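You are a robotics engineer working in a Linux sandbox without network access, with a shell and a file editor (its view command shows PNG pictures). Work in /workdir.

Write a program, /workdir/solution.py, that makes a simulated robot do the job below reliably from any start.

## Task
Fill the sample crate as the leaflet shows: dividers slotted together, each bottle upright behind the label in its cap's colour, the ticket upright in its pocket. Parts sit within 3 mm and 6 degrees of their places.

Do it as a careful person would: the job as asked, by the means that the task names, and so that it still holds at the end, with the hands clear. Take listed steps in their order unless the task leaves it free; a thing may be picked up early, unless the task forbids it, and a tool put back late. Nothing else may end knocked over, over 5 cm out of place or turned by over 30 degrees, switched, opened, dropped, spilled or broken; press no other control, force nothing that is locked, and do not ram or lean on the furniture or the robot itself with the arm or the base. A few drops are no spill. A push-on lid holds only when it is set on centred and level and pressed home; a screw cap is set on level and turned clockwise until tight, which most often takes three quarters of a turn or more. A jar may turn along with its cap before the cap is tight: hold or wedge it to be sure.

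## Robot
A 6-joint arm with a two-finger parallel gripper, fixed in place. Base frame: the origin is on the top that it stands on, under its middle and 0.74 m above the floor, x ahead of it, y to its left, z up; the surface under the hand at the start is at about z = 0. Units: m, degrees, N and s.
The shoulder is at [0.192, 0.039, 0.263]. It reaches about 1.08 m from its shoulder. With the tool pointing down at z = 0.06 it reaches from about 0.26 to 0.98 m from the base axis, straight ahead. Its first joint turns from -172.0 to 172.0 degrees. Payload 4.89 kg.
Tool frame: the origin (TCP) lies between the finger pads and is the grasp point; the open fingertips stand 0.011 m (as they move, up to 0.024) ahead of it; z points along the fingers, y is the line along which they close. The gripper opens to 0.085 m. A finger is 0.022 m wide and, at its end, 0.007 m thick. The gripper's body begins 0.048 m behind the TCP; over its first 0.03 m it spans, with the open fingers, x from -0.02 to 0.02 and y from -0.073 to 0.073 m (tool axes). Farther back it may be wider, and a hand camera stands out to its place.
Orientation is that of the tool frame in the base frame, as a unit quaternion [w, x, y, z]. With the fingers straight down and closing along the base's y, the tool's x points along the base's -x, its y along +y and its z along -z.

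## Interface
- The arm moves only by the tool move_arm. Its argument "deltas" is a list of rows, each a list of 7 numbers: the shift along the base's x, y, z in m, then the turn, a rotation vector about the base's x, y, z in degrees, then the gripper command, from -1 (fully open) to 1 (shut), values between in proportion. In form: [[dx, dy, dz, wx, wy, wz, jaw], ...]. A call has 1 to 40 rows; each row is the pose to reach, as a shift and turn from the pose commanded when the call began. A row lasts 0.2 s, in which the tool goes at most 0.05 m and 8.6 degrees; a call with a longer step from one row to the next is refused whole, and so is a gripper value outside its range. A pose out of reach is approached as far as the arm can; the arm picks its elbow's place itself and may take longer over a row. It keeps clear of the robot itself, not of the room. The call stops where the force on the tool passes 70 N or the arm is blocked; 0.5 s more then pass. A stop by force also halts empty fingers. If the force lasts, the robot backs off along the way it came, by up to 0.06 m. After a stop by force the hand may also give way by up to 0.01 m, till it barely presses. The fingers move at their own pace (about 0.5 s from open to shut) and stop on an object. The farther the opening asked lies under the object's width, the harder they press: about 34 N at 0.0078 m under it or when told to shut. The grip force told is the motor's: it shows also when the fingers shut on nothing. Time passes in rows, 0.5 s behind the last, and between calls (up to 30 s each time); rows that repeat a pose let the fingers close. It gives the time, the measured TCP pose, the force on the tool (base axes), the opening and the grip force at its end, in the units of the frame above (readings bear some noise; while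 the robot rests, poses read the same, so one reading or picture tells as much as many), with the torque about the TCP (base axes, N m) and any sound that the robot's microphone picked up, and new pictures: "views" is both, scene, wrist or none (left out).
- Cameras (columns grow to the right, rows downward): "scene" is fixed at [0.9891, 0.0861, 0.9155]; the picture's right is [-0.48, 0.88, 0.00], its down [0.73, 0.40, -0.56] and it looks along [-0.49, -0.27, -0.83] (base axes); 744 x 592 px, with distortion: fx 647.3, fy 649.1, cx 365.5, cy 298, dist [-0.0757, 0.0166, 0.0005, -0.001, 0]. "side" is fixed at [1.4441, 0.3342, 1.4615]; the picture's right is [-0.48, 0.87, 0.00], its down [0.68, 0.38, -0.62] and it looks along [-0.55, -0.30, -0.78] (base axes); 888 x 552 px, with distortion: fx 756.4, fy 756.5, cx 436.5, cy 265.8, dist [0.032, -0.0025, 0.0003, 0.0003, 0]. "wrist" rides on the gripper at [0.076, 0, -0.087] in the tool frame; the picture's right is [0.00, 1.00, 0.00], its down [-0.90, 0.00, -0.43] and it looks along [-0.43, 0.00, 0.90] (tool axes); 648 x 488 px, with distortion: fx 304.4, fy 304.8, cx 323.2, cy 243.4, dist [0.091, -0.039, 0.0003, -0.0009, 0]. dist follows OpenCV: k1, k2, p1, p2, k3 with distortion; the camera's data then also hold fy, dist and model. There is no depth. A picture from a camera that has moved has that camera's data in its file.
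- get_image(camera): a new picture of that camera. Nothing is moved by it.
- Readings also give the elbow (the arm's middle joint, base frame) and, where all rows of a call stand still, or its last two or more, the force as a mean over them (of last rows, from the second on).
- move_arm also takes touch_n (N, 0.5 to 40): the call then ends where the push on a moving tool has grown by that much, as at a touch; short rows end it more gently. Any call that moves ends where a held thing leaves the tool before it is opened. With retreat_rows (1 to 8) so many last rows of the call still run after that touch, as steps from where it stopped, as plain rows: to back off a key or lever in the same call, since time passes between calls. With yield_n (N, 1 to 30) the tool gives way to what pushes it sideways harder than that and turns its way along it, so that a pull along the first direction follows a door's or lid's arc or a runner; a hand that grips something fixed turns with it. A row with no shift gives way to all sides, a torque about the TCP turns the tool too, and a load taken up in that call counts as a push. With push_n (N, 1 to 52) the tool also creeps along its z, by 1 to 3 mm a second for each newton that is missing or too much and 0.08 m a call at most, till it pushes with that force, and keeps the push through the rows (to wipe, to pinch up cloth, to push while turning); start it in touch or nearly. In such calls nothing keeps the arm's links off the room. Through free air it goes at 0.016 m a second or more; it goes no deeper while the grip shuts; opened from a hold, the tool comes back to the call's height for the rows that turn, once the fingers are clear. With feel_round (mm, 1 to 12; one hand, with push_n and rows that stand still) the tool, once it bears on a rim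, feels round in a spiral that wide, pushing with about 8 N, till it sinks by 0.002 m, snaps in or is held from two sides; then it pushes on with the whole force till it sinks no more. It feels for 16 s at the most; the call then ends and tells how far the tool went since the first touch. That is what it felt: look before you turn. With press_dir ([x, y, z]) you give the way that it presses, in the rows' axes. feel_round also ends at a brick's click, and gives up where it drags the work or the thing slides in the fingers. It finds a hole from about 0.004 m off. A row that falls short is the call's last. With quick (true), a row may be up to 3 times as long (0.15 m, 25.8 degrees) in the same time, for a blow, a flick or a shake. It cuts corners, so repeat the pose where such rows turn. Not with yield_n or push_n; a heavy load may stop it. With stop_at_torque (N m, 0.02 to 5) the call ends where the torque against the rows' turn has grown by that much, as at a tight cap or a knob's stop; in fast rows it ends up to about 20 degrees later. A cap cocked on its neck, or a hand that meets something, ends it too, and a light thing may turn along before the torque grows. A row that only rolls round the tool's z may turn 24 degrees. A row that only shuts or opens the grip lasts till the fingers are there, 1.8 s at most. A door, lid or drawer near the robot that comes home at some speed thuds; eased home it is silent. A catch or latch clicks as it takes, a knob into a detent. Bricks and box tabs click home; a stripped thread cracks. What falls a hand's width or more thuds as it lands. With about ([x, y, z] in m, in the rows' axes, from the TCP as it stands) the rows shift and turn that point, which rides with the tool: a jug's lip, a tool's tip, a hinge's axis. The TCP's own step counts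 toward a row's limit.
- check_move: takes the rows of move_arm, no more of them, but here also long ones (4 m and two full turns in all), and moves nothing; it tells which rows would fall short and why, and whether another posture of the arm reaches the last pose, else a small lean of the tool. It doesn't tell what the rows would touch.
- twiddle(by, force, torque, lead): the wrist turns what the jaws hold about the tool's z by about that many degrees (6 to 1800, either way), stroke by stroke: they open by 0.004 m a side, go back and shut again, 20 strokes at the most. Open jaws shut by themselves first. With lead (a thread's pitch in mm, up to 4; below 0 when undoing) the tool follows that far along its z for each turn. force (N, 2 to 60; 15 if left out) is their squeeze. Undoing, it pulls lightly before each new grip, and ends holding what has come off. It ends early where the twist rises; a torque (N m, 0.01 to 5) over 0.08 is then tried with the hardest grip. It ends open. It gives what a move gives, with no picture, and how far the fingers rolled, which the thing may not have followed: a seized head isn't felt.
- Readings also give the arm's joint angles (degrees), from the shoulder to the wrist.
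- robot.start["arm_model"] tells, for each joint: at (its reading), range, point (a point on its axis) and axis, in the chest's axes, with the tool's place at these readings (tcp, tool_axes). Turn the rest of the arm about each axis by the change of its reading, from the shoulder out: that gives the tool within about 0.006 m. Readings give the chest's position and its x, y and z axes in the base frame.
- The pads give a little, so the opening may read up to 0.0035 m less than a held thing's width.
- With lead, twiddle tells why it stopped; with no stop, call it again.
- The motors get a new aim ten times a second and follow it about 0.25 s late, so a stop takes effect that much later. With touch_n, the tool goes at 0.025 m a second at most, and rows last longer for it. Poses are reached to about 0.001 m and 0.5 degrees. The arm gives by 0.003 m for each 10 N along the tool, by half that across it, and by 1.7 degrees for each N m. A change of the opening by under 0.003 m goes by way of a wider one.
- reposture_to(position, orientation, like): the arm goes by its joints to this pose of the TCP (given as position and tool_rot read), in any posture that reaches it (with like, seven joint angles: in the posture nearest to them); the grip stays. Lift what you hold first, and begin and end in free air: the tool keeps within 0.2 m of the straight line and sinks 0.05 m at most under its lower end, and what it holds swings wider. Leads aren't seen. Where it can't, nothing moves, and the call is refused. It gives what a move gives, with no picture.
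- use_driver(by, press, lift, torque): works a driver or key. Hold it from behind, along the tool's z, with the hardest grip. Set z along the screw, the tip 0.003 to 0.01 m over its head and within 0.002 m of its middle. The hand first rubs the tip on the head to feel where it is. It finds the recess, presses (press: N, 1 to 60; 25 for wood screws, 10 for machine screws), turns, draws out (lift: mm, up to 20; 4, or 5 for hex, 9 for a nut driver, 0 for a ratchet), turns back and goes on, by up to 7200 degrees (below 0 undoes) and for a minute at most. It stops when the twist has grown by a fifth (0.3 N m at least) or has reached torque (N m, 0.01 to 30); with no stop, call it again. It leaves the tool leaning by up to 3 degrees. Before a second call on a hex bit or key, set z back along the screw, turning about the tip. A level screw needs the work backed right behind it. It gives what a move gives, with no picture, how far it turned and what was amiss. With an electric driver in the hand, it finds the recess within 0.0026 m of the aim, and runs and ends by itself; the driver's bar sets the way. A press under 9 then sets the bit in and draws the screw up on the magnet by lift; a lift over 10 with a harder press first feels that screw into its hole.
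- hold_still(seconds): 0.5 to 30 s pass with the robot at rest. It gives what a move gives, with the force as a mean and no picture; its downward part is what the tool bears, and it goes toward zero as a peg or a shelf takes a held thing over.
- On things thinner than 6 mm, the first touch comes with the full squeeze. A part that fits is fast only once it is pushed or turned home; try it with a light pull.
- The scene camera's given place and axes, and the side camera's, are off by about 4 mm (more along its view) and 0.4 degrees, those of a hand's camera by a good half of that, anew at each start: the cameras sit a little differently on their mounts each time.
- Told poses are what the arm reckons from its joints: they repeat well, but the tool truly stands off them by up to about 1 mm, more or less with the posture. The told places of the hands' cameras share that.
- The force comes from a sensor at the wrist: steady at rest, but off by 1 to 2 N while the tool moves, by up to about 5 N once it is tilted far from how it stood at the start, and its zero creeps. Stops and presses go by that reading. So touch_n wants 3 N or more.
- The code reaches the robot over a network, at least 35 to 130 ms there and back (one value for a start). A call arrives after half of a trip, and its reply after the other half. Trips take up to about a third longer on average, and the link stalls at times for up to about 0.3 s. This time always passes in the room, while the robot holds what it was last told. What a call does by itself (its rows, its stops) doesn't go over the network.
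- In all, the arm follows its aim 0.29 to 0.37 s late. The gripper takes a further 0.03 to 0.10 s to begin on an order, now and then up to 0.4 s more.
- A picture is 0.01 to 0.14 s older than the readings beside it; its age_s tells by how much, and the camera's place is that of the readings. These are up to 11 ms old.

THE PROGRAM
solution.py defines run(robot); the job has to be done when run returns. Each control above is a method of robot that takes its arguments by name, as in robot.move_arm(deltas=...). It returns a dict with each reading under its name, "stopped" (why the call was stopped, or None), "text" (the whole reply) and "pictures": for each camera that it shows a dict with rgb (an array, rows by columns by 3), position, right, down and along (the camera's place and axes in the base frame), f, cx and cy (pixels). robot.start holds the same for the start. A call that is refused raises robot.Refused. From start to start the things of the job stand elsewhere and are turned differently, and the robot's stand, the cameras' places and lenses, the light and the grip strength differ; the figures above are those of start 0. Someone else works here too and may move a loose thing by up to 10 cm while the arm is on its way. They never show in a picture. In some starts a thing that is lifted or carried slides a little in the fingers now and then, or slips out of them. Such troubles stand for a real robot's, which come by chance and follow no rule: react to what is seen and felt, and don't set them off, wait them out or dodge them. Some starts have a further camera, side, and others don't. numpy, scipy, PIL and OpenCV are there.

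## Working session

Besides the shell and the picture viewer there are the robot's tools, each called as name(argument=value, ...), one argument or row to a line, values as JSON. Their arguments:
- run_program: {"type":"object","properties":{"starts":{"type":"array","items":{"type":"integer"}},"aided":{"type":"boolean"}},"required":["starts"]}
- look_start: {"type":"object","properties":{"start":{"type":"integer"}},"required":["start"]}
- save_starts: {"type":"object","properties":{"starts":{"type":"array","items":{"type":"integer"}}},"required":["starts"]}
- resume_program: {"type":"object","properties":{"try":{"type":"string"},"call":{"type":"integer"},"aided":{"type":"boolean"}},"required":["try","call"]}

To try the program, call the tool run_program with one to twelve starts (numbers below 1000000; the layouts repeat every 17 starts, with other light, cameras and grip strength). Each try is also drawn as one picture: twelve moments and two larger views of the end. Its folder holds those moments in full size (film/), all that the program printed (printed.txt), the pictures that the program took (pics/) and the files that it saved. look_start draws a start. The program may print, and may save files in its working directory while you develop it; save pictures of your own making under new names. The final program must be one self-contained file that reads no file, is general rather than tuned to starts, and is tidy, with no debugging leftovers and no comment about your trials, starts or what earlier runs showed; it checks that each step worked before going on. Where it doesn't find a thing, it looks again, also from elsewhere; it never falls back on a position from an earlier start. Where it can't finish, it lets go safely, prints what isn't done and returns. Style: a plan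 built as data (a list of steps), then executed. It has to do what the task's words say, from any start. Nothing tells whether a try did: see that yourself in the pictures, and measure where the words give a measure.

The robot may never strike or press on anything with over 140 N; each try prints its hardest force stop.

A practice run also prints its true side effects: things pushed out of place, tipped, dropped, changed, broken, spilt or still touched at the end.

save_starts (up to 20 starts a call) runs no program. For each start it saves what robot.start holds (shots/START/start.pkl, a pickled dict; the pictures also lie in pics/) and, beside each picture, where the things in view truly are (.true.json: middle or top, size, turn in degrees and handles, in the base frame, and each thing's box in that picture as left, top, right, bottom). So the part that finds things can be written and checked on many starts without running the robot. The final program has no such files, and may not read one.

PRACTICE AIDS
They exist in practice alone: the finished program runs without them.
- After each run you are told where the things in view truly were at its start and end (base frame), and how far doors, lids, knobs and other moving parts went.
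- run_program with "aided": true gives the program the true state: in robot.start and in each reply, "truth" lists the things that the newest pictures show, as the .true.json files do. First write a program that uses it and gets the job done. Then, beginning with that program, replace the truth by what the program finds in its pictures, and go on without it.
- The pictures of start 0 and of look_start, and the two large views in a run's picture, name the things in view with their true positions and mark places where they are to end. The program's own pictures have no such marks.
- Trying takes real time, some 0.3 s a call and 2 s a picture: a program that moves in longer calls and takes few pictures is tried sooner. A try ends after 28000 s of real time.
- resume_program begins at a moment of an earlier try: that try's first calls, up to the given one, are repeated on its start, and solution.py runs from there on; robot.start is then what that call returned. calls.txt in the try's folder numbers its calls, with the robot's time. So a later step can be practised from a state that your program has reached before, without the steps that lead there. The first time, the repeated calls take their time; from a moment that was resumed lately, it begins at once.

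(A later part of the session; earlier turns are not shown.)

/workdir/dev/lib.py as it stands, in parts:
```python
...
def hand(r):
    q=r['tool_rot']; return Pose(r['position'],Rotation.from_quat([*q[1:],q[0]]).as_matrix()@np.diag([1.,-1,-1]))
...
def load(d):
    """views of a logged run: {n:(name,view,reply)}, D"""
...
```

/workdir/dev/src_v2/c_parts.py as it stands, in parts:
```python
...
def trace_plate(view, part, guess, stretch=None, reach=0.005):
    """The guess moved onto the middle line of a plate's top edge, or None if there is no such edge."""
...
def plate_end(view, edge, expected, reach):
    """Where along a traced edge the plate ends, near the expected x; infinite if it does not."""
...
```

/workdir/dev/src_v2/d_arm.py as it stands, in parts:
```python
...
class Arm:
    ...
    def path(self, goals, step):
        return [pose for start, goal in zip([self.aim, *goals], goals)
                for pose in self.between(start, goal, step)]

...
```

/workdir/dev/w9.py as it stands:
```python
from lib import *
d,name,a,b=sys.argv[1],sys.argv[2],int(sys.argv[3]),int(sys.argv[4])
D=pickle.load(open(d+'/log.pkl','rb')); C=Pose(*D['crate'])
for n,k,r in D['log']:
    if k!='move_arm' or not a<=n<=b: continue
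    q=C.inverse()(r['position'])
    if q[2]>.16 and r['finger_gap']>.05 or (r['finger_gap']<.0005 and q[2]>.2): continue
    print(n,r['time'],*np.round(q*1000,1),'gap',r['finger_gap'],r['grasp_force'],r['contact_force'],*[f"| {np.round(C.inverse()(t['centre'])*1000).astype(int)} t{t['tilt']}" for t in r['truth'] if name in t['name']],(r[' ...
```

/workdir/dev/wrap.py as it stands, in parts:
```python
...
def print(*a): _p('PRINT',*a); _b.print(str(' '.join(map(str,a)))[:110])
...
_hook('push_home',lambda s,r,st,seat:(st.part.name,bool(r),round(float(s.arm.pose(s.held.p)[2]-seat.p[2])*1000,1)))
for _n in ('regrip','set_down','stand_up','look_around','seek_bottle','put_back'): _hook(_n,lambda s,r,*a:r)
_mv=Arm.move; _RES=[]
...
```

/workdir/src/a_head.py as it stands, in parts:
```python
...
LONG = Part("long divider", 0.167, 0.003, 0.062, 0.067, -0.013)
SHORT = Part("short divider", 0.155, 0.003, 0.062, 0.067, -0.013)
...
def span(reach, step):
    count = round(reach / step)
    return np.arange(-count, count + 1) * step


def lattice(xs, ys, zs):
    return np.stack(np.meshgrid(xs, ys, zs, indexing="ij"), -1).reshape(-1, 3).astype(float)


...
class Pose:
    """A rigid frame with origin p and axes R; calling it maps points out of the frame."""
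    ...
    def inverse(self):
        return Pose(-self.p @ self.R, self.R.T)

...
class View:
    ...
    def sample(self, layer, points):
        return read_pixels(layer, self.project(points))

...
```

```bash
cd /workdir && cat src/e_job.py; cat dev/inj4.py; cat dev/x3.py
```

```text
# ---------------------------------------------------------------- the plan


@dataclass(frozen=True)
class Step:
    part: Part
    place: Pose  # of the seated part, in the crate's frame
    turns: tuple  # turns about its upright axis with which it may go in
    entry: float  # height above its seat at which it first meets something
    release: float  # opening that frees it without touching its neighbours
    glide: float = 0.0  # last stretch that it slides by itself, where the fingers have no room


def make_plan(columns):
    """The leaflet's steps; `columns` gives the column behind the label of each colour."""
    def seated(part, x, y, yaw=0, floor=CRATE_FLOOR):
        return Pose((x, y, floor + part.height), turn(Z, yaw))

    either_way, diagonals = (0, 180), (43, 137, 223, 317)
    return [
        *(Step(LONG, seated(LONG, 0, y), either_way, 0.051, 0.02) for y in (0.0265, -0.0265)),
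        *(Step(SHORT, seated(SHORT, x, 0, 90), either_way, 0.062, 0.02) for x in (-0.0285, 0.0285)),
        *(Step(part, seated(part, columns[colour], y), diagonals, 0.062, 0.052)
          for colour, part in BOTTLES.items() for y in ROWS),
        Step(TICKET, seated(TICKET, POCKET_X, 0, 90, POCKET_FLOOR), either_way, 0.038, 0.008, glide=0.029),
    ]


# ---------------------------------------------------------------- carrying it out

SAFE_HEIGHT = 0.35  # the hand is above everything on the bench
CARRY_HEIGHT = 0.21  # a held part is above the bottles
AIM, TOLERANCE = 0.002, 0.0026  # a part's distance from its place: striven for, and put up with
ATTEMPTS = 6
LYING = Pose().moved(BOTTLE_HEIGHT / 2, lean=90)  # a lying bottle's frame, seen from its middle
NUDGES = 0.0015 * np.array([(0, 0), (0, 0), (1, 0), (-1, 0), (0, 1), (0, -1), (2, 0), (-2, 0)])


class Job:
    """Knows where things stand and carries out the steps of the plan."""

    def __init__(self, robot):
        self.arm = Arm(robot)
        self.eyes = Eyes(self.arm)
        self.crate = self.leaflet = None
        self.rack = None  # (view, point in it) where plates were last seen
        self.bottles = []  # (colour, top) of those that stand on the bench
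        self.part = self.held = self.source = None  # what is held, its pose in the hand, where it stood

    # ------------------------------------------------------------ finding the crate

    def survey(self):
        """Finds crate, leaflet and bottles and calibrates the cameras; gives the labels' columns."""
        arm, eyes = self.arm, self.eyes
        arm.rise(SAFE_HEIGHT)
        crate = self.find_crate()
        hands = sorted((crate.moved(yaw=90 * k) for k in range(4)), key=arm.roll)
        hands = [hand.moved(yaw=arm.roll(hand) - np.clip(arm.roll(hand), -150, 150)) for hand in hands]
        views = []
        for index, x, y, z in [(0, -0.02, 0, 0.16), (1, -0.06, 0.04, 0.26), (1, 0, -0.03, 0.17),
                               (2, -0.02, 0, 0.16), (3, 0, 0.03, 0.17), (3, -0.06, -0.04, 0.26)]:
            arm.move(hands[index].moved(x, y, z))
            views.append(eyes.look())
        self.crate, eyes.mounts["wrist"] = calibrate(views, crate)
        fixed = [self.align(name) for name in eyes.fixed]
        rating, self.leaflet = find_leaflet(fixed, self.crate)
        if rating < 0.5:
            _, self.leaflet = find_leaflet(fixed + views, self.crate)
        self.note_bottles(fixed, self.crate.p)
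        return read_labels(max(views, key=lambda view: label_strength(view, self.crate)), self.crate)

    def align(self, name):
        """Corrects a fixed camera's colours and place by the crate in its first picture; gives that view."""
        eyes, picture = self.eyes, self.arm.robot.start["pictures"][name]
        eyes.bench[name] = bench_colour(View(picture), self.crate.p)
        view = eyes.view(name, picture)
        rating, seen = search(rim_score(view), self.crate, 0.035, 0.001, [0])
        if rating > 0.6:
            eyes.mounts[name] = Pose((self.crate.p - seen.p) @ view.told.R)
        return eyes.view(name, picture)

    def crate_spots(self):
        """Places to look for the crate: where the fixed cameras see it, then all round the arm."""
        for name in self.eyes.fixed:
            yield from (crate.p for crate in find_crates(self.eyes.look(name)))
        for bearing in range(-70, 51, 20):
            yield self.arm.axis + turn(Z, bearing) @ (0.55 * X)

    def find_crate(self):
        arm = self.arm
        for spot in self.crate_spots():
            halfway = unit(unit(at_height(spot, 0)) + unit(at_height(arm.aim.p, 0))) * apart(spot, 0)
            arm.move(*(arm.facing_out(at_height(point, SAFE_HEIGHT)) for point in (halfway, spot)))
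            view = self.eyes.look()
            for crate in find_crates(view):
                self.eyes.bench["wrist"] = bench_colour(view, crate.p)
                arm.move(arm.facing_out(at_height(crate.p, SAFE_HEIGHT)))
                return crate
        raise Setback("the crate is not to be seen")

    # ------------------------------------------------------------ moving about

    def travel(self, goal, gap=None):
        """Goes to a pose by way of the carrying height, keeping in front of the leaflet."""
        start = self.arm.aim
        height = max(CARRY_HEIGHT, goal.p[2])
        way = [start.at_height(max(height, start.p[2]))]
        if apart(start.p, goal.p) > 0.1:
            for end in (start, goal):
                x, y, _ = self.leaflet.inverse()(end.p)
                if y > -0.02:
                    way.append(Pose(self.leaflet((x, -0.03, height)), end.R))
        self.arm.move(*way, goal.at_height(height), goal, gap=gap)

    def clearance(self, points, but=None):
        """Least distance of points from the bench, the leaflet, the crate and the bottles except one."""
        x, y, z = self.leaflet.inverse()(points).T
        slope = np.radians(LEAFLET_SLOPE)
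        leaflet = np.max([abs(x) - LEAFLET_WIDTH / 2, z * np.cos(slope) - y * np.sin(slope),
                          z - LEAFLET_HEIGHT * np.sin(slope)], axis=0) - 0.012
        x, y, z = self.crate.inverse()(points).T
        crate = np.max([abs(x) - 0.097, abs(y) - 0.084, z - 0.095], axis=0)
        bottles = [np.maximum(apart(points, top) - BODY_RADIUS, z - top[2])
                   for _, top in self.bottles if but is None or apart(top, but) > 0.03]
        return np.min([z, leaflet, crate, *bottles])

    def in_crate(self, point):
        return (abs(self.crate.inverse()(point)[:2]) < np.add(CRATE_INSIDE, 0.016)).all()

    def on_bench(self, point):
        """Whether a point is in the working space: outside the crate and not behind the leaflet."""
        x, y, _ = self.leaflet.inverse()(point)
        return not self.in_crate(point) and y < (0.03 if abs(x) < LEAFLET_WIDTH / 2 else 0.18)

    def search_views(self):
        """Views of the bench: from the fixed cameras, then also from the hand at several places."""
        yield from map(self.eyes.look, self.eyes.fixed)
        for x, y in [(-0.22, -0.05), (0.1, -0.2), (0.34, -0.1), (0.24, 0.04)]:
            hand = self.arm.facing_out(self.crate((x, y, SAFE_HEIGHT)))
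            if self.arm.reaches(hand):
                self.travel(hand, gap=FULL_GAP)
                yield from map(self.eyes.look, ["wrist", *self.eyes.fixed])

    def spare_spot(self):
        """A place in front of the crate where the bench is seen to be bare."""
        view = self.eyes.look(self.eyes.fixed[0])
        bare = cap_masks(view)["white"] * (view.light > 0.3)

        def merit(spot):
            return (min(self.clearance(spot[None]), 0.08) - self.arm.strain(Pose(spot))
                    + 0.2 * view.sample(bare, at_height(spot, 0.02) + square(0.06, 0.01)).mean()
                    + 0.2 * min(apart(spot, self.source.p), 0.2) - 0.05 * apart(spot, self.crate.p))

        spots = self.crate(lattice(span(0.15, 0.03), [-0.17, -0.2, -0.23], 0.08))
        return at_height(max(spots, key=merit), 0)

    # ------------------------------------------------------------ fetching plates

    def plates_in_rack(self, part):
        view, spot = self.rack
        return [plate for plate in find_plates(view, part, spot) if self.on_bench(plate.p)]

    def plate_sightings(self, part):
        """Standing plates of one kind: where they were last seen, then from ever wider searches."""
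        if self.rack:
            yield from self.plates_in_rack(part)
        for view in self.search_views():
            for spot in filter(self.on_bench, card_patches(view, part, self.crate.p)):
                hand = Pose(at_height(spot, CARRY_HEIGHT), self.crate.R)
                hand = self.arm.easiest([hand, hand.moved(yaw=180)])
                if self.arm.reaches(hand):
                    self.travel(hand, gap=FULL_GAP)
                    self.rack = (self.eyes.look(), spot)
                    yield from self.plates_in_rack(part)
                    break

    def fetch_plate(self, part):
        for plate in self.plate_sightings(part):
            plate = self.arm.easiest([plate, plate.moved(yaw=180)])
            self.travel(plate.moved(part.length / 2 - 0.008 - CAMERA_X, 0, 0.06), gap=0.03)
            plate = measure_plate(self.eyes.look(), part, plate)
            if plate:
                self.pick(part, plate, plate.raised(part.grip), 0.02)
                return
        raise Setback(f"no standing {part.name} is to be seen")

    # ------------------------------------------------------------ fetching bottles

    def note_bottles(self, views, centre, reach=0.6):
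        """Adds the standing bottles in these views to the known ones."""
        for view in views:
            for colour, top in find_bottles(view, centre, reach, 0.62 if reach < 0.15 else 0.78):
                if self.on_bench(top):
                    self.forget_bottle(top)
                    self.bottles.append((colour, top))

    def forget_bottle(self, top):
        self.bottles = [known for known in self.bottles if apart(known[1], top) > 0.04]

    def known_bottle(self, colour, point):
        """Top of the known bottle of this colour that is nearest to a point, or None."""
        tops = [top for name, top in self.bottles if name == colour]
        return min(tops, key=lambda top: apart(top, point), default=None)

    def lying_bottle(self, part, view, centre, reach):
        lying = find_lying_bottle(view, part.colour, centre, reach, [top for _, top in self.bottles])
        return lying if lying and self.on_bench(lying.p) else None

    def seek_bottle(self, part):
        """Looks around till a bottle of this kind is known to stand; one that lies is stood up."""
        for view in self.search_views():
            self.note_bottles([view], self.crate.p)
            if self.known_bottle(part.colour, self.crate.p) is not None:
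                return
            lying = self.lying_bottle(part, view, self.crate.p, 0.65)
            if lying and self.stand_up(part, lying.p):
                return
        raise Setback(f"no {part.name} is to be seen")

    def best_grasp(self, hands, gaps, top=None):
        """(hand, opening) out of these: clear of other things, in reach, and as upright as can be."""
        arm, options, refused = self.arm, [], []
        for gap in gaps:
            points = hand_points(gap)
            for hand in hands:
                room = min(self.clearance(hand.raised(rise)(points), but=top) for rise in (0, 0.04))
                if room > 0.001 and abs(arm.roll(hand)) < MAX_ROLL:
                    cost = (hand.tilt + 1000 * arm.strain(hand) - 1200 * min(room, 0.01) - 800 * gap
                            + abs(arm.roll(hand) - arm.roll(arm.aim)) / 50)
                    options.append((cost, hand, gap))
        for _, hand, gap in sorted(options, key=lambda option: option[0]):
            wrist = hand(WRIST_Z * Z)
            if sum(norm(wrist - other) < 0.02 for other in refused) < 3:
                if arm.reaches(hand.at_height(CARRY_HEIGHT), hand.raised(0.05), hand.raised(-0.005)):
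                    return hand, gap
                refused.append(wrist)
        raise Setback("the hand cannot get at a bottle")

    def hands_at(self, point):
        """Upright and leaning hands at a point, turned every way."""
        return [Pose(point).moved(yaw=yaw, lean=lean) for lean in span(50, 10) for yaw in range(0, 360, 15)]

    def fetch_bottle(self, part, top):
        """Picks the bottle nearest to `top` by its cap; one that needs a leaning hand is brought nearer."""
        for _ in range(10):
            if self.known_bottle(part.colour, top) is None:
                self.seek_bottle(part)
            top = self.known_bottle(part.colour, top)
            self.forget_bottle(top)
            hand, gap = self.best_grasp(self.hands_at(top + part.grip * Z), (0.062, 0.052), top)
            self.travel(hand.raised(0.06), gap=gap)
            seen = self.confirm_bottle(part, top, 0.015)
            if seen is not None and self.clearance(hand(hand_points(gap)) + seen - top, but=seen) > 0:
                self.arm.move(Pose(seen, hand.R).raised(part.grip + 0.03), step=0.02)
                seen = self.confirm_bottle(part, seen, 0.004)
                if seen is not None:
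                    self.forget_bottle(seen)
                    self.pick(part, Pose(seen).moved(yaw=hand.yaw), Pose(seen, hand.R).raised(part.grip), gap)
                    if hand.tilt < 1:
                        return
                    top = self.set_down()
                    continue
            self.look_around()
        raise Setback(f"no {part.name} stays where it was seen")

    def confirm_bottle(self, part, top, tolerance):
        """Exact top of the bottle that the wrist camera should see at `top`, or None; notes its neighbours."""
        view = self.eyes.look()
        self.note_bottles([view], top, 0.1)
        seen = cap_at(view, part.colour, top, 0.03, 0.5)
        return seen if seen is not None and apart(seen, top) < tolerance else None

    def look_around(self):
        """Rises, turns the hand for a fresh view and takes note of where the bottles stand now."""
        arm = self.arm
        arm.rise(CARRY_HEIGHT)
        with suppress(Setback):
            if arm.aim.tilt < 1:
                arm.move(arm.aim.moved(yaw=arm.roll(arm.aim) - wrap(arm.roll(arm.aim) + 70, 300)))
        self.note_bottles(map(self.eyes.look, self.eyes.fixed), self.crate.p)
        self.note_bottles([self.eyes.look()], arm.aim.p, 0.14)

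    def body_grasp(self, lying):
        """(hand, opening) for a lying bottle, leaning toward its cap if there is room; None if boxed in."""
        for leans in ([(0, 20), (0, 30), (180, -45), (180, -52)], [(0, 0), (180, 0), (0, -20), (180, 20)]):
            with suppress(Setback):
                hands = [lying.moved(0.004, 0, 0.005, yaw, lean) for yaw, lean in leans]
                return self.best_grasp(hands, (0.075, 0.06))
        return None

    def stand_up(self, part, spot):
        """Stands up the bottle that lies at a spot, first making room for the hand; False if none does."""
        for _ in range(8):
            self.travel(*self.best_grasp(self.hands_at(at_height(spot, 0.14)), [FULL_GAP]))
            view = self.eyes.look()
            self.note_bottles([view], spot, 0.14)
            lying = self.lying_bottle(part, view, spot, 0.1)
            if lying is None:
                return False
            grasp, spot = self.body_grasp(lying), lying.p
            if grasp:
                hand, gap = grasp
                self.travel(hand.at_height(0.13), gap)
                self.pick(part, lying @ LYING, hand, gap, rise=0.08)
                upright = hand.R[:, 2] @ lying.R[:, 0] > 0.1
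                spot = self.set_down(upright)
                if upright:
                    return True
            elif self.bottles:
                colour, top = min(self.bottles, key=lambda bottle: apart(bottle[1], spot))
                self.fetch_bottle(BOTTLES[colour], top)
                self.set_down()
        raise Setback(f"a {part.name} lies where the hand cannot get at it")

    # ------------------------------------------------------------ holding

    def pick(self, part, pose, hand, gap, rise=0.03):
        """Grips a part at `pose`, coming from `rise` above `hand`, and lifts it as far."""
        arm = self.arm
        arm.move(hand.raised(rise), gap=gap, step=0.02)
        if arm.move(hand, touch=6):
            raise Setback("the fingers met something on their way down")
        arm.move(gap=0)
        self.part, self.source = part, pose
        self.held = Pose(arm.pose.inverse()(pose.p) * (1, 0, 1), hand.R.T @ pose.R)
        self.check_grip()
        arm.move(hand.raised(rise), step=0.015)
        self.check_grip()

    def holding(self):
        """Whether the fingers stand as far apart as the picked part is thick."""
        part, gap = self.part, self.arm.gap
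        return part is not None and max(0.4 * part.width, part.width - 0.005) < gap < part.width + 0.007

    def check_grip(self):
        if not self.holding():
            raise Setback("it is not in the fingers")

    def hand_for(self, pose):
        """The hand's pose that brings the held part to `pose`."""
        return pose @ self.held.inverse()

    def lower(self, seat, height, touch, step=0.004):
        """Lowers the held part toward `height` above a seat till it touches; gives the height reached."""
        self.arm.move(self.hand_for(seat.raised(height)), step=step, touch=touch)
        self.check_grip()
        return self.arm.pose(self.held.p)[2] - seat.p[2]

    def touch_down(self, upright=True):
        """Brings the held part onto a free spot of the bench; gives its pose there."""
        arm, spot, points = self.arm, Pose(self.spare_spot(), self.crate.R), hand_points(0.07)
        rest = Pose(self.part.height * Z) if upright else LYING.raised(BODY_RADIUS)
        seats = [spot.moved(yaw=yaw) @ rest for yaw in range(0, 360, 15 if self.part.colour else 180)]
        for seat in sorted(seats, key=lambda seat: arm.effort(self.hand_for(seat))):
            hand = self.hand_for(seat)
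            way = [hand.at_height(CARRY_HEIGHT), hand, hand.moved(z=0.05).at_height(CARRY_HEIGHT)]
            if self.clearance(hand(points)) > 0.004 and arm.reaches(*way):
                self.travel(hand.raised(0.05))
                self.lower(seat, -0.02, 5)
                return seat
        raise Setback("there is no room to set it down")

    def set_down(self, upright=True):
        """Puts the held part on a free spot and lets go of it; gives the place of its top."""
        top = self.touch_down(upright).p
        if self.part.colour and upright:
            self.bottles.append((self.part.colour, top))
        self.release(0.07)
        return top

    def regrip(self):
        """Lets the held divider settle level on the bench between loose fingers and grips it anew."""
        arm = self.arm
        hand = self.hand_for(self.touch_down()).at_height(self.part.height + self.part.grip)
        arm.move(gap=self.part.width + 0.004)
        arm.move(hand, step=0.005)
        arm.move(gap=0)
        self.held = Pose(-self.part.grip * Z)
        self.check_grip()

    def release(self, gap):
        self.arm.move(gap=gap)
        self.part = None
        self.arm.move(self.arm.aim.moved(z=0.05), step=0.015)

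    def free_hand(self):
        """Puts down whatever is held, on a free spot or else right below, and lifts the hand clear."""
        arm = self.arm
        with suppress(Setback):
            if self.holding():
                self.set_down()
        with suppress(Setback):
            if self.part and arm.gap > 0.0008:
                arm.move(arm.aim.at_height(0.04), step=0.005, touch=5)
                self.release(arm.gap + 0.012)
        self.part = None
        arm.rise(CARRY_HEIGHT)

    # ------------------------------------------------------------ placing

    def look_at_load(self):
        """Measures the crate and a held plate in one picture; tells whether the plate was made out."""
        self.check_grip()
        view, hand = self.eyes.look(), self.arm.pose
        self.crate = track_crate(view, self.crate) or self.crate
        if self.part.colour:
            return False
        measure = ticket_in_hand if self.part is TICKET else divider_in_hand
        pose = measure(view, self.part, hand @ self.held)
        if pose:
            self.held = Pose(hand.inverse()(pose.p) * (1, 0, 1), self.held.R)
        return pose is not None

    def seat_of(self, step):
        return self.arm.easiest([self.crate @ step.place.moved(yaw=angle) for angle in step.turns])

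    def thread_divider(self, step, seat):
        """Starts a divider in its grooves: one end dips in and moves up to the wall, then the other."""
        corner = Pose((step.part.length / 2, 0, -step.part.height))
        rim = CRATE_RIM - CRATE_FLOOR

        def tipped(x, z, lean):
            return self.hand_for((seat @ corner).moved(x, 0, z, lean=lean) @ corner.inverse())

        self.arm.move(tipped(-0.002, step.entry + 0.008, 4), step=0.015)
        if self.arm.move(tipped(-0.002, rim - 0.006, 4), step=0.003, touch=4):
            return False
        self.arm.move(tipped(0.0012, rim - 0.006, 4), tipped(0.0012, rim - 0.007, 4),
                      tipped(0.0012, rim - 0.014, 0), tipped(0, rim - 0.016, 0), step=0.001)
        return True

    def push_home(self, step, seat):
        """Lowers the held part into its place; tells whether it was felt to go all the way."""
        if step.part in DIVIDERS:
            if not self.thread_divider(step, seat):
                return False
        else:
            self.arm.move(self.hand_for(seat.raised(step.entry + 0.016)), step=0.015)
        if step.glide:
            return self.lower(seat, step.glide, 4, step=0.002) < step.glide + 0.004
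        height = self.lower(seat, -0.005, 8)
        if 0.002 < height < 0.02 and not step.part.colour:
            height = self.lower(seat, -0.005, 15, step=0.002)
        return height < 0.02  # it may have slid this far in the fingers; nothing but the floor is so low

    def insert(self, step):
        """Carries the held part to the crate, tries till it is home, and lets go."""
        divider = step.part in DIVIDERS
        for x, y in NUDGES * (0.4 if divider else 1):
            self.travel(self.hand_for(self.seat_of(step).raised(0.108 if step.part.colour else step.entry + 0.025)))
            measured = self.look_at_load()
            if (measured or not divider) and self.push_home(step, self.seat_of(step).moved(x, y)):
                self.release(step.release)
                return
            if divider:
                self.regrip()
        raise Setback("it does not go in")

    # ------------------------------------------------------------ checking

    def inspect(self, hand=None):
        """A view of the crate from a pose of the hand, or of all of it from above its front or back."""
        sides = [self.crate.moved(yaw=yaw).moved(-0.01, 0, 0.17) for yaw in (90, 270)]
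        self.travel(hand or self.arm.easiest(sides), gap=FULL_GAP)
        view = self.eyes.look()
        self.crate = track_crate(view, self.crate) or self.crate
        return view

    def placement(self, step, view):
        """(pose, distance from its place) of the step's part in the crate; (None, inf) if it is not there."""
        part, seat = step.part, self.seat_of(step)
        if part.colour:
            top = cap_at(view, part.colour, seat.p, 0.006, 0.6)
            if top is None:
                return None, np.inf
            x, y, _ = (top - seat.p) @ self.crate.R
            return Pose(top, seat.R), max(abs(x), abs(y) - 0.002)  # its cell holds it close along y
        edge = trace_plate(view, part, seat, reach=0.008)
        if edge is None:
            return None, np.inf
        lean = 0.004 if part is TICKET else 0  # the ticket's top may rest to either side
        return seat, max(apart(edge.p, seat.p) - lean, abs(plate_ends(view, part, edge)).max() - 0.002)

    def check(self, step, tolerance, view):
        """(pose of the step's part, whether it sits well); a doubt gets a closer look."""
        pose, error = self.placement(step, view)
        if error >= tolerance:
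            nearer, error = self.placement(step, self.inspect(self.seat_of(step).moved(-0.03).at_height(0.16)))
            pose = nearer or pose
        return pose, error < tolerance

    def carry_out(self, step, pose=None):
        """Places the step's part, which is at `pose` if it is in the crate, till it is seen to sit well."""
        part = step.part
        for attempt in range(ATTEMPTS):
            try:
                if pose:
                    self.travel(pose.raised(0.07), gap=step.release)
                    self.pick(part, pose, pose.raised(part.grip), step.release)
                elif part.colour:
                    self.fetch_bottle(part, self.crate.p)
                else:
                    self.fetch_plate(part)
                self.insert(step)
            except Setback as trouble:
                print(f"{part.name}: {trouble}")
                self.free_hand()
                self.look_around()
            pose, seated = self.check(step, AIM if attempt < 2 else TOLERANCE, self.inspect())
            if seated:
                return
        raise Setback(f"the {part.name} could not be placed")

    def review(self, plan):
        """Sets right the bottles and the ticket, if later steps have shifted them."""
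        for _ in range(ATTEMPTS):
            view = self.inspect()
            checks = [(step, *self.check(step, TOLERANCE, view)) for step in plan if step.part not in DIVIDERS]
            shifted = [(step, pose) for step, pose, seated in checks if not seated]
            if not shifted:
                return
            self.carry_out(*shifted[0])
        raise Setback(f"a {shifted[0][0].part.name} does not stay in its place")


def run(robot):
    job, to_do = Job(robot), ["the whole job"]
    try:
        plan = make_plan(job.survey())
        to_do = [step.part.name for step in plan] + ["the last check"]
        for step in plan:
            job.carry_out(step)
            to_do.pop(0)
        job.review(plan)
    except Setback as trouble:
        print(f"Stopped because {trouble}. Not done: {', '.join(to_do)}.")
    finally:
        job.free_hand()
        job.arm.rise(SAFE_HEIGHT)

def _run(robot):
    job=Job(robot); plan=make_plan(job.survey()); a=job.arm
    for part in (LONG,SHORT,TICKET):
        for plate in job.plate_sightings(part):
            plate=a.easiest([plate,plate.moved(yaw=180)]); job.travel(plate.moved(part.length/2-.008-CAMERA_X,0,.06),gap=.03)
            plate=measure_plate(job.eyes.look(),part,plate)
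            if plate: break
        a.move(plate.raised(.04))
        for s in ((.016,.008,0) if part is TICKET else (.032,.022,.012,0)):
            a.move(gap=.012); a.move(plate.raised(part.grip+s),step=.01); a.move(gap=0); job.eyes.look()
        a.move(plate.raised(part.grip+.012),step=.01); job.eyes.look(); a.move(plate.raised(part.grip),touch=5); a.move(gap=.02); a.rise(.13)
from lib import *
rows=[]
for d in sorted(glob.glob(f'runs/{sys.argv[1]}_*')):
    V,D=load(d); ims=[]
    for n,(c,mk,r,last) in V.items():
        if c!='wrist' or not .001<last['finger_gap']<.004: continue
        ims.append((255*(mk().picture['rgb'][200:488,290:356,::-1]/255.)**.7).astype(np.uint8))
    rows.append(np.hstack(ims[:15]))
cv2.imwrite('v/a.png',np.vstack(rows))
```

```bash
cd /workdir && sed -i "s/,'seek_bottle','put_back')/,'seek_bottle')/" dev/wrap.py && sh dev/mk.sh dev/inj4.py && python dev/lint.py | grep -v 'unused local'; mkdir -p /tmp/sm && cd /tmp/sm && python -c "exec(open('/workdir/solution.py').read())" && echo OK; cd /workdir; cat dev/lib.py; diff dev/src_v2/e_job.py src/e_job.py; diff dev/src_v2/a_head.py src/a_head.py
```

```text
UNDEF top colour
long lines [581, 1005, 1188, 1226, 1256] 1277
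OK
import pickle,json,glob,time,sys
exec(''.join(open(f).read() for f in sorted(glob.glob('src/*.py'))))
def hand(r):
    q=r['tool_rot']; return Pose(r['position'],Rotation.from_quat([*q[1:],q[0]]).as_matrix()@np.diag([1.,-1,-1]))
def shot(s):
    st=pickle.load(open(f'shots/{s}/start.pkl','rb'))
    T={f.split('_')[-1].split('.')[0]:(lambda j: j if isinstance(j,list) else j.get('things',j))(json.load(open(f))) for f in glob.glob(f'shots/{s}/pics/*.true.json')}
    tk=[t for t in sum(T.values(),[]) if 'ticket' in t['name']][0]
    return st,T,Pose(at_height(tk['centre'],0),turn(Z,tk['yaw'])).moved(.26,.069)
np.set_printoptions(suppress=True,linewidth=200)
def load(d):
    """views of a logged run: {n:(name,view,reply)}, D"""
    D=pickle.load(open(d+'/log.pkl','rb')); out={}; last=None
    for n,k,r in D['log']:
        if 'tool_rot' in r and k=='move_arm': last=r
        for c,p in r['pictures'].items():
            def mk(c=c,p=p,last=last):
                m=D['mounts'].get(c)
                return View({**p,'rgb':cv2.imdecode(p['rgb'],1)},m and Pose(*m),D['bench'].get(c),hand(last) if c=='wrist' else None,last['finger_gap'])
            if last: out[n]=(c,mk,r,last)
    return out,D
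import inspect as _I
_s=open('src/c_parts.py').read(); _s=_s[_s.index('def cap_at('):_s.index('def find_lying')]
import re as _re
exec(_re.sub(r'return top if (.*) > least else None',r'return \1',_s).replace('def cap_at','def cap_val').replace('return None','return 0'))
25c25
<         Step(TICKET, seated(TICKET, POCKET_X, 0, 90, POCKET_FLOOR), either_way, 0.038, 0.008, glide=0.023),
---
>         Step(TICKET, seated(TICKET, POCKET_X, 0, 90, POCKET_FLOOR), either_way, 0.038, 0.008, glide=0.029),
386,395d385
<     def put_back(self):
<         """Tries to stand the held plate in the slot that it came from."""
<         self.travel(self.hand_for(self.source.raised(0.04)))
<         for y in (0, 0.0006, -0.0006, 0.0012, -0.0012):
<             slot = self.source.moved(y=y)
<             self.arm.move(self.hand_for(slot.raised(0.03)), step=0.015)
<             if self.lower(slot, -0.004, 4, step=0.002) < 0.01:
<                 self.release(0.02)
<                 return
< 
397c387
<         """Puts down whatever is held: where it came from, on a free spot, or else right below."""
---
>         """Puts down whatever is held, on a free spot or else right below, and lifts the hand clear."""
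400,402d389
<             if self.holding() and not self.part.colour:
<                 self.put_back()
<         with suppress(Setback):
457c444
<         return height < (0.02 if step.part.colour else 0.004)
---
>         return height < 0.02  # it may have slid this far in the fingers; nothing but the floor is so low
32,33c32,33
< LONG = Part("long divider", 0.167, 0.003, 0.062, 0.067, 0.006)
< SHORT = Part("short divider", 0.155, 0.003, 0.062, 0.067, 0.006)
---
> LONG = Part("long divider", 0.167, 0.003, 0.062, 0.067, -0.013)
> SHORT = Part("short divider", 0.155, 0.003, 0.062, 0.067, -0.013)
35c35
< TICKET = Part("ticket", 0.060, 0.002, 0.070, 0.075, 0.008)
---
> TICKET = Part("ticket", 0.060, 0.002, 0.070, 0.075, 0.002)
```

run_program(
  starts=[17,26,33],
  aided=true,
)

```text
start 17: the program ran to its end; ended at 108 s after 90 calls; force stops 0; side effects: none; picture: runs/018_start17/film.png
truly, at the start (base frame, m): long divider middle [0.81, -0.325, 0.036], turned 180.0 degrees; short divider middle [0.81, -0.245, 0.036], turned 180.0 degrees; long divider middle [0.81, -0.365, 0.036], turned 180.0 degrees; short divider middle [0.81, -0.285, 0.037], turned 180.0 degrees; lot ticket middle [0.81, -0.206, 0.04], turned 180.0 degrees; white-capped bottle middle [0.275, -0.274, 0.044], turned -20.0 degrees; white-capped bottle middle [0.473, -0.077, 0.044], turned 149.0 degrees; white-capped bottle middle [0.223, -0.451, 0.044], turned 104.0 degrees; blue-capped bottle middle [0.335, -0.107, 0.044], turned -100.0 degrees; blue-capped bottle middle [0.392, -0.364, 0.044], turned 64.0 degrees; blue-capped bottle middle [0.26, -0.186, 0.044], turned -129.0 degrees; red-capped bottle middle [0.374, -0.243, 0.044], turned -88.0 degrees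; red-capped bottle middle [0.317, -0.403, 0.044], turned 88.0 degrees; red-capped bottle middle [0.174, -0.255, 0.044], turned -7.0 degrees; sample crate middle [0.547, -0.275, 0.028], turned 180.0 degrees; leaflet middle [0.615, -0.546, 0.133], turned -178.0 degrees
truly, at the end (base frame, m): long divider middle [0.81, -0.325, 0.036], turned 180.0 degrees; short divider middle [0.81, -0.245, 0.036], turned 180.0 degrees; long divider middle [0.81, -0.365, 0.036], turned 180.0 degrees; short divider middle [0.81, -0.285, 0.037], turned -180.0 degrees; lot ticket middle [0.81, -0.206, 0.04], turned 180.0 degrees; white-capped bottle middle [0.275, -0.274, 0.044], turned -20.0 degrees; white-capped bottle middle [0.473, -0.077, 0.044], turned 149.0 degrees; white-capped bottle middle [0.223, -0.451, 0.044], turned 104.0 degrees; blue-capped bottle middle [0.335, -0.107, 0.044], turned -100.0 degrees; blue-capped bottle middle [0.392, -0.364, 0.044], turned 64.0 degrees; blue-capped bottle middle [0.26, -0.186, 0.044], turned -129.0 degrees; red-capped bottle middle [0.374, -0.243, 0.044], turned -88.0 degrees; red-capped bottle middle [0.317, -0.403, 0.044], turned 88.0 degrees; red-capped bottle middle [0.174, -0.255, 0.044], turned -7.0 degrees; sample crate middle [0.547, -0.275, 0.028], turned 180.0 degrees; leaflet middle [0.615, -0.546, 0.133], turned -178.0 degrees

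start 26: the program ran to its end; ended at 103 s after 89 calls; force stops 0; side effects: none; picture: runs/018_start26/film.png
truly, at the start (base frame, m): long divider middle [0.325, -0.29, 0.036], turned -90.0 degrees; short divider middle [0.245, -0.29, 0.036], turned -90.0 degrees; long divider middle [0.365, -0.29, 0.036], turned -90.0 degrees; short divider middle [0.285, -0.29, 0.037], turned -90.0 degrees; lot ticket middle [0.206, -0.29, 0.04], turned -90.0 degrees; white-capped bottle middle [0.274, -0.825, 0.044], turned 70.0 degrees; white-capped bottle middle [0.118, -0.725, 0.044], turned -61.0 degrees; white-capped bottle middle [0.446, -0.904, 0.044], turned -117.0 degrees; blue-capped bottle middle [0.147, -0.896, 0.044], turned -1.0 degrees; blue-capped bottle middle [0.362, -0.721, 0.044], turned 144.0 degrees; blue-capped bottle middle [0.176, -0.825, 0.044], turned -77.0 degrees; red-capped bottle middle [0.25, -0.714, 0.044], turned 47.0 degrees; red-capped bottle middle [0.369, -0.807, 0.044], turned -164.0 degrees; red-capped bottle middle [0.281, -0.919, 0.044], turned 114.0 degrees; sample crate middle [0.275, -0.553, 0.028], turned -90.0 degrees
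truly, at the end (base frame, m): long divider middle [0.325, -0.289, 0.036], turned -90.0 degrees; short divider middle [0.245, -0.29, 0.036], turned -90.0 degrees; long divider middle [0.365, -0.29, 0.036], turned -90.0 degrees; short divider middle [0.285, -0.29, 0.037], turned -90.0 degrees; lot ticket middle [0.206, -0.289, 0.04], turned -90.0 degrees; white-capped bottle middle [0.274, -0.825, 0.044], turned 70.0 degrees; white-capped bottle middle [0.118, -0.725, 0.044], turned -61.0 degrees; white-capped bottle middle [0.446, -0.904, 0.044], turned -117.0 degrees; blue-capped bottle middle [0.147, -0.896, 0.044], turned -1.0 degrees; blue-capped bottle middle [0.362, -0.721, 0.044], turned 144.0 degrees; blue-capped bottle middle [0.176, -0.825, 0.044], turned -77.0 degrees; red-capped bottle middle [0.25, -0.714, 0.044], turned 47.0 degrees; red-capped bottle middle [0.369, -0.807, 0.044], turned -164.0 degrees; red-capped bottle middle [0.281, -0.919, 0.044], turned 114.0 degrees; sample crate middle [0.275, -0.553, 0.028], turned -90.0 degrees

start 33: the program ran to its end; ended at 98 s after 89 calls; force stops 0; side effects: none; picture: runs/018_start33/film.png
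truly, at the start (base frame, m): long divider middle [0.435, 0.025, 0.036], turned -45.0 degrees; short divider middle [0.378, -0.032, 0.036], turned -45.0 degrees; long divider middle [0.463, 0.053, 0.036], turned -45.0 degrees; short divider middle [0.406, -0.004, 0.037], turned -45.0 degrees; lot ticket middle [0.351, -0.059, 0.04], turned -45.0 degrees; white-capped bottle middle [0.777, -0.39, 0.044], turned 115.0 degrees; white-capped bottle middle [0.556, -0.421, 0.044], turned -53.0 degrees; white-capped bottle middle [0.952, -0.325, 0.044], turned -96.0 degrees; blue-capped bottle middle [0.716, -0.572, 0.044], turned 28.0 degrees; blue-capped bottle middle [0.773, -0.265, 0.044], turned -145.0 degrees; blue-capped bottle middle [0.683, -0.462, 0.044], turned 1.0 degrees; red-capped bottle middle [0.697, -0.327, 0.044], turned 53.0 degrees; red-capped bottle middle [0.823, -0.331, 0.044], turned -142.0 degrees; red-capped bottle middle [0.886, -0.389, 0.044], turned 151.0 degrees; leaflet middle [0.725, 0.034, 0.133], turned -41.0 degrees; sample crate middle [0.586, -0.197, 0.028], turned -45.0 degrees
truly, at the end (base frame, m): long divider middle [0.435, 0.025, 0.036], turned -45.0 degrees; short divider middle [0.378, -0.032, 0.036], turned -45.0 degrees; long divider middle [0.463, 0.053, 0.036], turned -45.0 degrees; short divider middle [0.407, -0.004, 0.037], turned -45.0 degrees; lot ticket middle [0.35, -0.062, 0.04], turned -45.0 degrees; white-capped bottle middle [0.777, -0.39, 0.044], turned 115.0 degrees; white-capped bottle middle [0.556, -0.421, 0.044], turned -53.0 degrees; white-capped bottle middle [0.952, -0.325, 0.044], turned -96.0 degrees; blue-capped bottle middle [0.716, -0.572, 0.044], turned 28.0 degrees; blue-capped bottle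 middle [0.773, -0.265, 0.044], turned -145.0 degrees; blue-capped bottle middle [0.683, -0.462, 0.044], turned 1.0 degrees; red-capped bottle middle [0.697, -0.327, 0.044], turned 53.0 degrees; red-capped bottle middle [0.823, -0.331, 0.044], turned -142.0 degrees; red-capped bottle middle [0.886, -0.389, 0.044], turned 151.0 degrees; sample crate middle [0.586, -0.197, 0.028], turned -45.0 degrees; leaflet middle [0.725, 0.034, 0.133], turned -41.0 degrees
```

```bash
cd /workdir && python dev/x3.py 018 && python -c "
import cv2; print(cv2.imread('v/a.png').shape)"
```

```text
(864, 924, 3)
```

View /workdir/v/a.png

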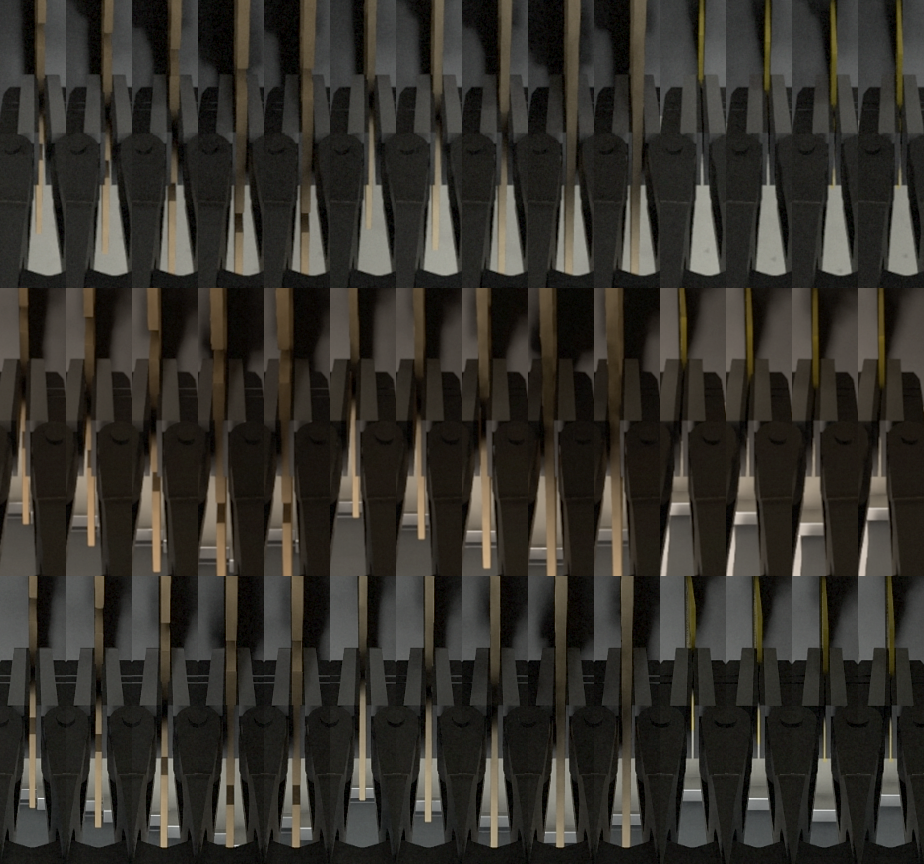

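```bash
cd /workdir && cat > dev/x4.py <<'E'
from lib import *
for d in sorted(glob.glob('runs/018_*')):
    V,D=load(d); k=0; print(d)
    for n,(c,mk,r,last) in V.items():
        if c!='wrist' or not .001<last['finger_gap']<.004: continue
        k+=1
        if k>10: break
        v=mk(); h=hand(last); cam=h.inverse()(v.camera.p)
        part=LONG if k<=5 else SHORT
        zs=np.arange(.058,.069,.001)
        prof=v.sample(v.card,h(lattice(.0375,span(.0003,.0003),zs)+[0,cam[1]*.7,0])).reshape(3,-1).max(0)
        exp=h@Pose(-part.grip*Z)
        edge=trace_plate(v,part,exp,(0.022,part.length/2-.002),.003)
        near=plate_end(v,edge,part.length/2,.012)-part.length/2 if edge else None
        print(n,[32,22,12,0,0][(k-1)%5],np.round(prof,2),near and round(near*1000,1), np.round(cam,4) if k==1 else '')
E
python -W ignore dev/x4.py; python - <<'E'
import pickle,glob,numpy as np,sys
sys.path.append('dev')
from lib import *
C=[]
for f in sorted(glob.glob('shots/*/start.pkl')):
    s=pickle.load(open(f,'rb')); C.append(hand(s).inverse()(s['pictures']['wrist']['position']))
C=np.array(C); print(len(C),C.min(0),C.max(0))
E
python -W ignore dev/w9.py runs/018_start33 ticket 1 100 | awk 'NR%3==0' | cut -c1-150 | tail -22
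```

```text
runs/018_start17
29 32 [0.34 0.33 0.33 0.03 0.02 0.02 0.02 0.02 0.   0.   0.   0.  ] -2.6 [0.0745 0.0025 0.0851]
33 22 [0.34 0.34 0.34 0.35 0.34 0.03 0.02 0.   0.   0.   0.   0.  ] -1.6 
37 12 [0.28 0.29 0.32 0.34 0.33 0.33 0.32 0.16 0.   0.   0.   0.  ] -1.9 
41 0 [0.09 0.09 0.1  0.24 0.27 0.29 0.31 0.04 0.   0.   0.   0.  ] -0.3 
43 0 [0.11 0.08 0.1  0.24 0.24 0.28 0.31 0.06 0.   0.   0.   0.  ] -0.5 
53 32 [0.26 0.26 0.11 0.03 0.02 0.02 0.03 0.   0.01 0.   0.   0.  ] -1.2 
57 22 [0.3  0.3  0.3  0.29 0.28 0.08 0.02 0.02 0.   0.   0.   0.  ] -1.3 
61 12 [0.21 0.23 0.25 0.27 0.27 0.28 0.29 0.15 0.   0.   0.   0.  ] -0.5 
65 0 [0.13 0.14 0.15 0.18 0.21 0.23 0.27 0.24 0.   0.   0.   0.  ] -0.1 
67 0 [0.13 0.15 0.17 0.18 0.21 0.23 0.25 0.11 0.   0.   0.   0.  ] -0.1 
runs/018_start26
28 32 [0.29 0.   0.   0.   0.   0.   0.   0.   0.   0.   0.   0.  ] -4.1 [ 0.0711 -0.0047  0.0803]
32 22 [0.37 0.36 0.33 0.14 0.   0.   0.   0.   0.   0.   0.   0.  ] -3.3 
36 12 [0.36 0.38 0.38 0.36 0.32 0.2  0.   0.   0.   0.   0.   0.  ] -1.9 
40 0 [0.12 0.24 0.29 0.32 0.32 0.32 0.   0.   0.   0.   0.   0.  ] -0.3 
42 0 [0.12 0.25 0.28 0.31 0.31 0.32 0.   0.   0.   0.   0.   0.  ] 0.2 
52 32 [0.01 0.   0.   0.   0.   0.   0.   0.   0.   0.   0.   0.  ] -2.2 
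56 22 [0.27 0.25 0.2  0.   0.   0.   0.   0.   0.   0.   0.   0.  ] -1.8 
60 12 [0.28 0.31 0.33 0.33 0.33 0.25 0.   0.   0.   0.   0.   0.  ] -1.5 
64 0 [0.2  0.22 0.24 0.25 0.27 0.27 0.   0.   0.   0.   0.   0.  ] 0.1 
66 0 [0.2  0.22 0.24 0.26 0.28 0.29 0.   0.   0.   0.   0.   0.  ] -0.2 
runs/018_start33
28 32 [0.37 0.38 0.36 0.36 0.   0.   0.   0.   0.   0.01 0.   0.  ] -3.1 [ 0.0739 -0.0001  0.0857]
32 22 [0.37 0.38 0.38 0.38 0.37 0.36 0.   0.   0.   0.   0.   0.  ] -2.1 
36 12 [0.33 0.35 0.37 0.39 0.4  0.41 0.4  0.41 0.13 0.   0.   0.  ] -1.8 
40 0 [0.2  0.12 0.1  0.1  0.28 0.29 0.31 0.33 0.05 0.   0.   0.  ] -0.5 
42 0 [0.21 0.1  0.1  0.18 0.28 0.31 0.33 0.35 0.01 0.   0.   0.  ] -0.3 
52 32 [0.3  0.29 0.29 0.   0.   0.   0.   0.   0.01 0.01 0.   0.  ] -0.9 
56 22 [0.31 0.32 0.32 0.32 0.31 0.08 0.   0.   0.   0.   0.   0.  ] -0.6 
60 12 [0.25 0.26 0.27 0.29 0.31 0.3  0.3  0.3  0.   0.01 0.   0.  ] -0.8 
64 0 [0.17 0.18 0.18 0.21 0.22 0.24 0.26 0.28 0.01 0.   0.   0.  ] -0.4 
66 0 [0.17 0.17 0.19 0.2  0.21 0.23 0.26 0.28 0.   0.   0.   0.  ] -0.2 
17 [ 0.07510022 -0.0005      0.0859    ] [0.0763     0.0005     0.08669943]
25 39.3 -259.3 49.6 107.0 gap 0.0126 0.0 [-0.9, -0.8, 0.9] | [-259  -69   40] t3  
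29 43.0 -259.5 49.6 85.7 gap 0.0118 0.1 [-1.3, 0.4, 0.7] | [-259  -69   40] t3  
33 46.2 -259.2 49.6 76.2 gap 0.0118 0.1 [0.1, 0.0, -0.3] | [-259  -69   40] t3  
37 49.7 -259.8 50.5 65.4 gap 0.0118 0.0 [-0.8, -0.4, 1.0] | [-259  -69   40] t3  
41 53.1 -259.7 50.1 65.6 gap 0.003 23.6 [-1.0, -0.3, -0.7] | [-259  -69   40] t3  
45 56.9 -259.9 49.6 129.7 gap 0.02 0.1 [-0.3, -0.2, -0.5] | [-259  -69   40] t3  
49 61.5 -259.2 10.0 107.1 gap 0.0118 0.1 [-1.0, 0.1, 0.3] | [-259  -69   40] t3  
53 65.1 -258.9 10.0 86.1 gap 0.0118 0.2 [-1.4, 0.0, 0.2] | [-259  -69   40] t3  
57 68.6 -259.1 10.0 75.8 gap 0.0118 0.2 [-0.9, -0.7, -0.1] | [-259  -69   40] t3  
61 71.9 -259.6 9.5 65.6 gap 0.0118 0.1 [-1.2, -0.2, 0.1] | [-259  -69   40] t3  
65 75.3 -259.4 10.0 66.2 gap 0.003 23.9 [-0.8, -0.1, -0.1] | [-259  -69   40] t3  
69 79.0 -259.3 10.0 129.7 gap 0.02 0.1 [-1.8, 0.1, -0.2] | [-259  -69   40] t3  
73 83.9 -259.8 -67.0 115.1 gap 0.0118 0.1 [-0.7, 0.0, 0.4] | [-259  -69   40] t3  
77 87.5 -259.9 -66.7 93.0 gap 0.0118 0.0 [-0.8, -0.9, -0.3] | [-259  -70   40] t0  
81 90.6 -260.3 -67.4 85.0 gap 0.0118 0.1 [-1.1, 0.2, 0.0] | [-259  -69   40] t2  
85 93.8 -259.9 -68.0 88.2 gap 0.0015 22.0 [-4.4, -2.9, -1.5] | [-259  -69   51] t2  
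89 97.9 -259.9 -66.6 130.0 gap 0.02 0.0 [-1.0, 0.0, -0.2] | [-258  -72   40] t1  
```

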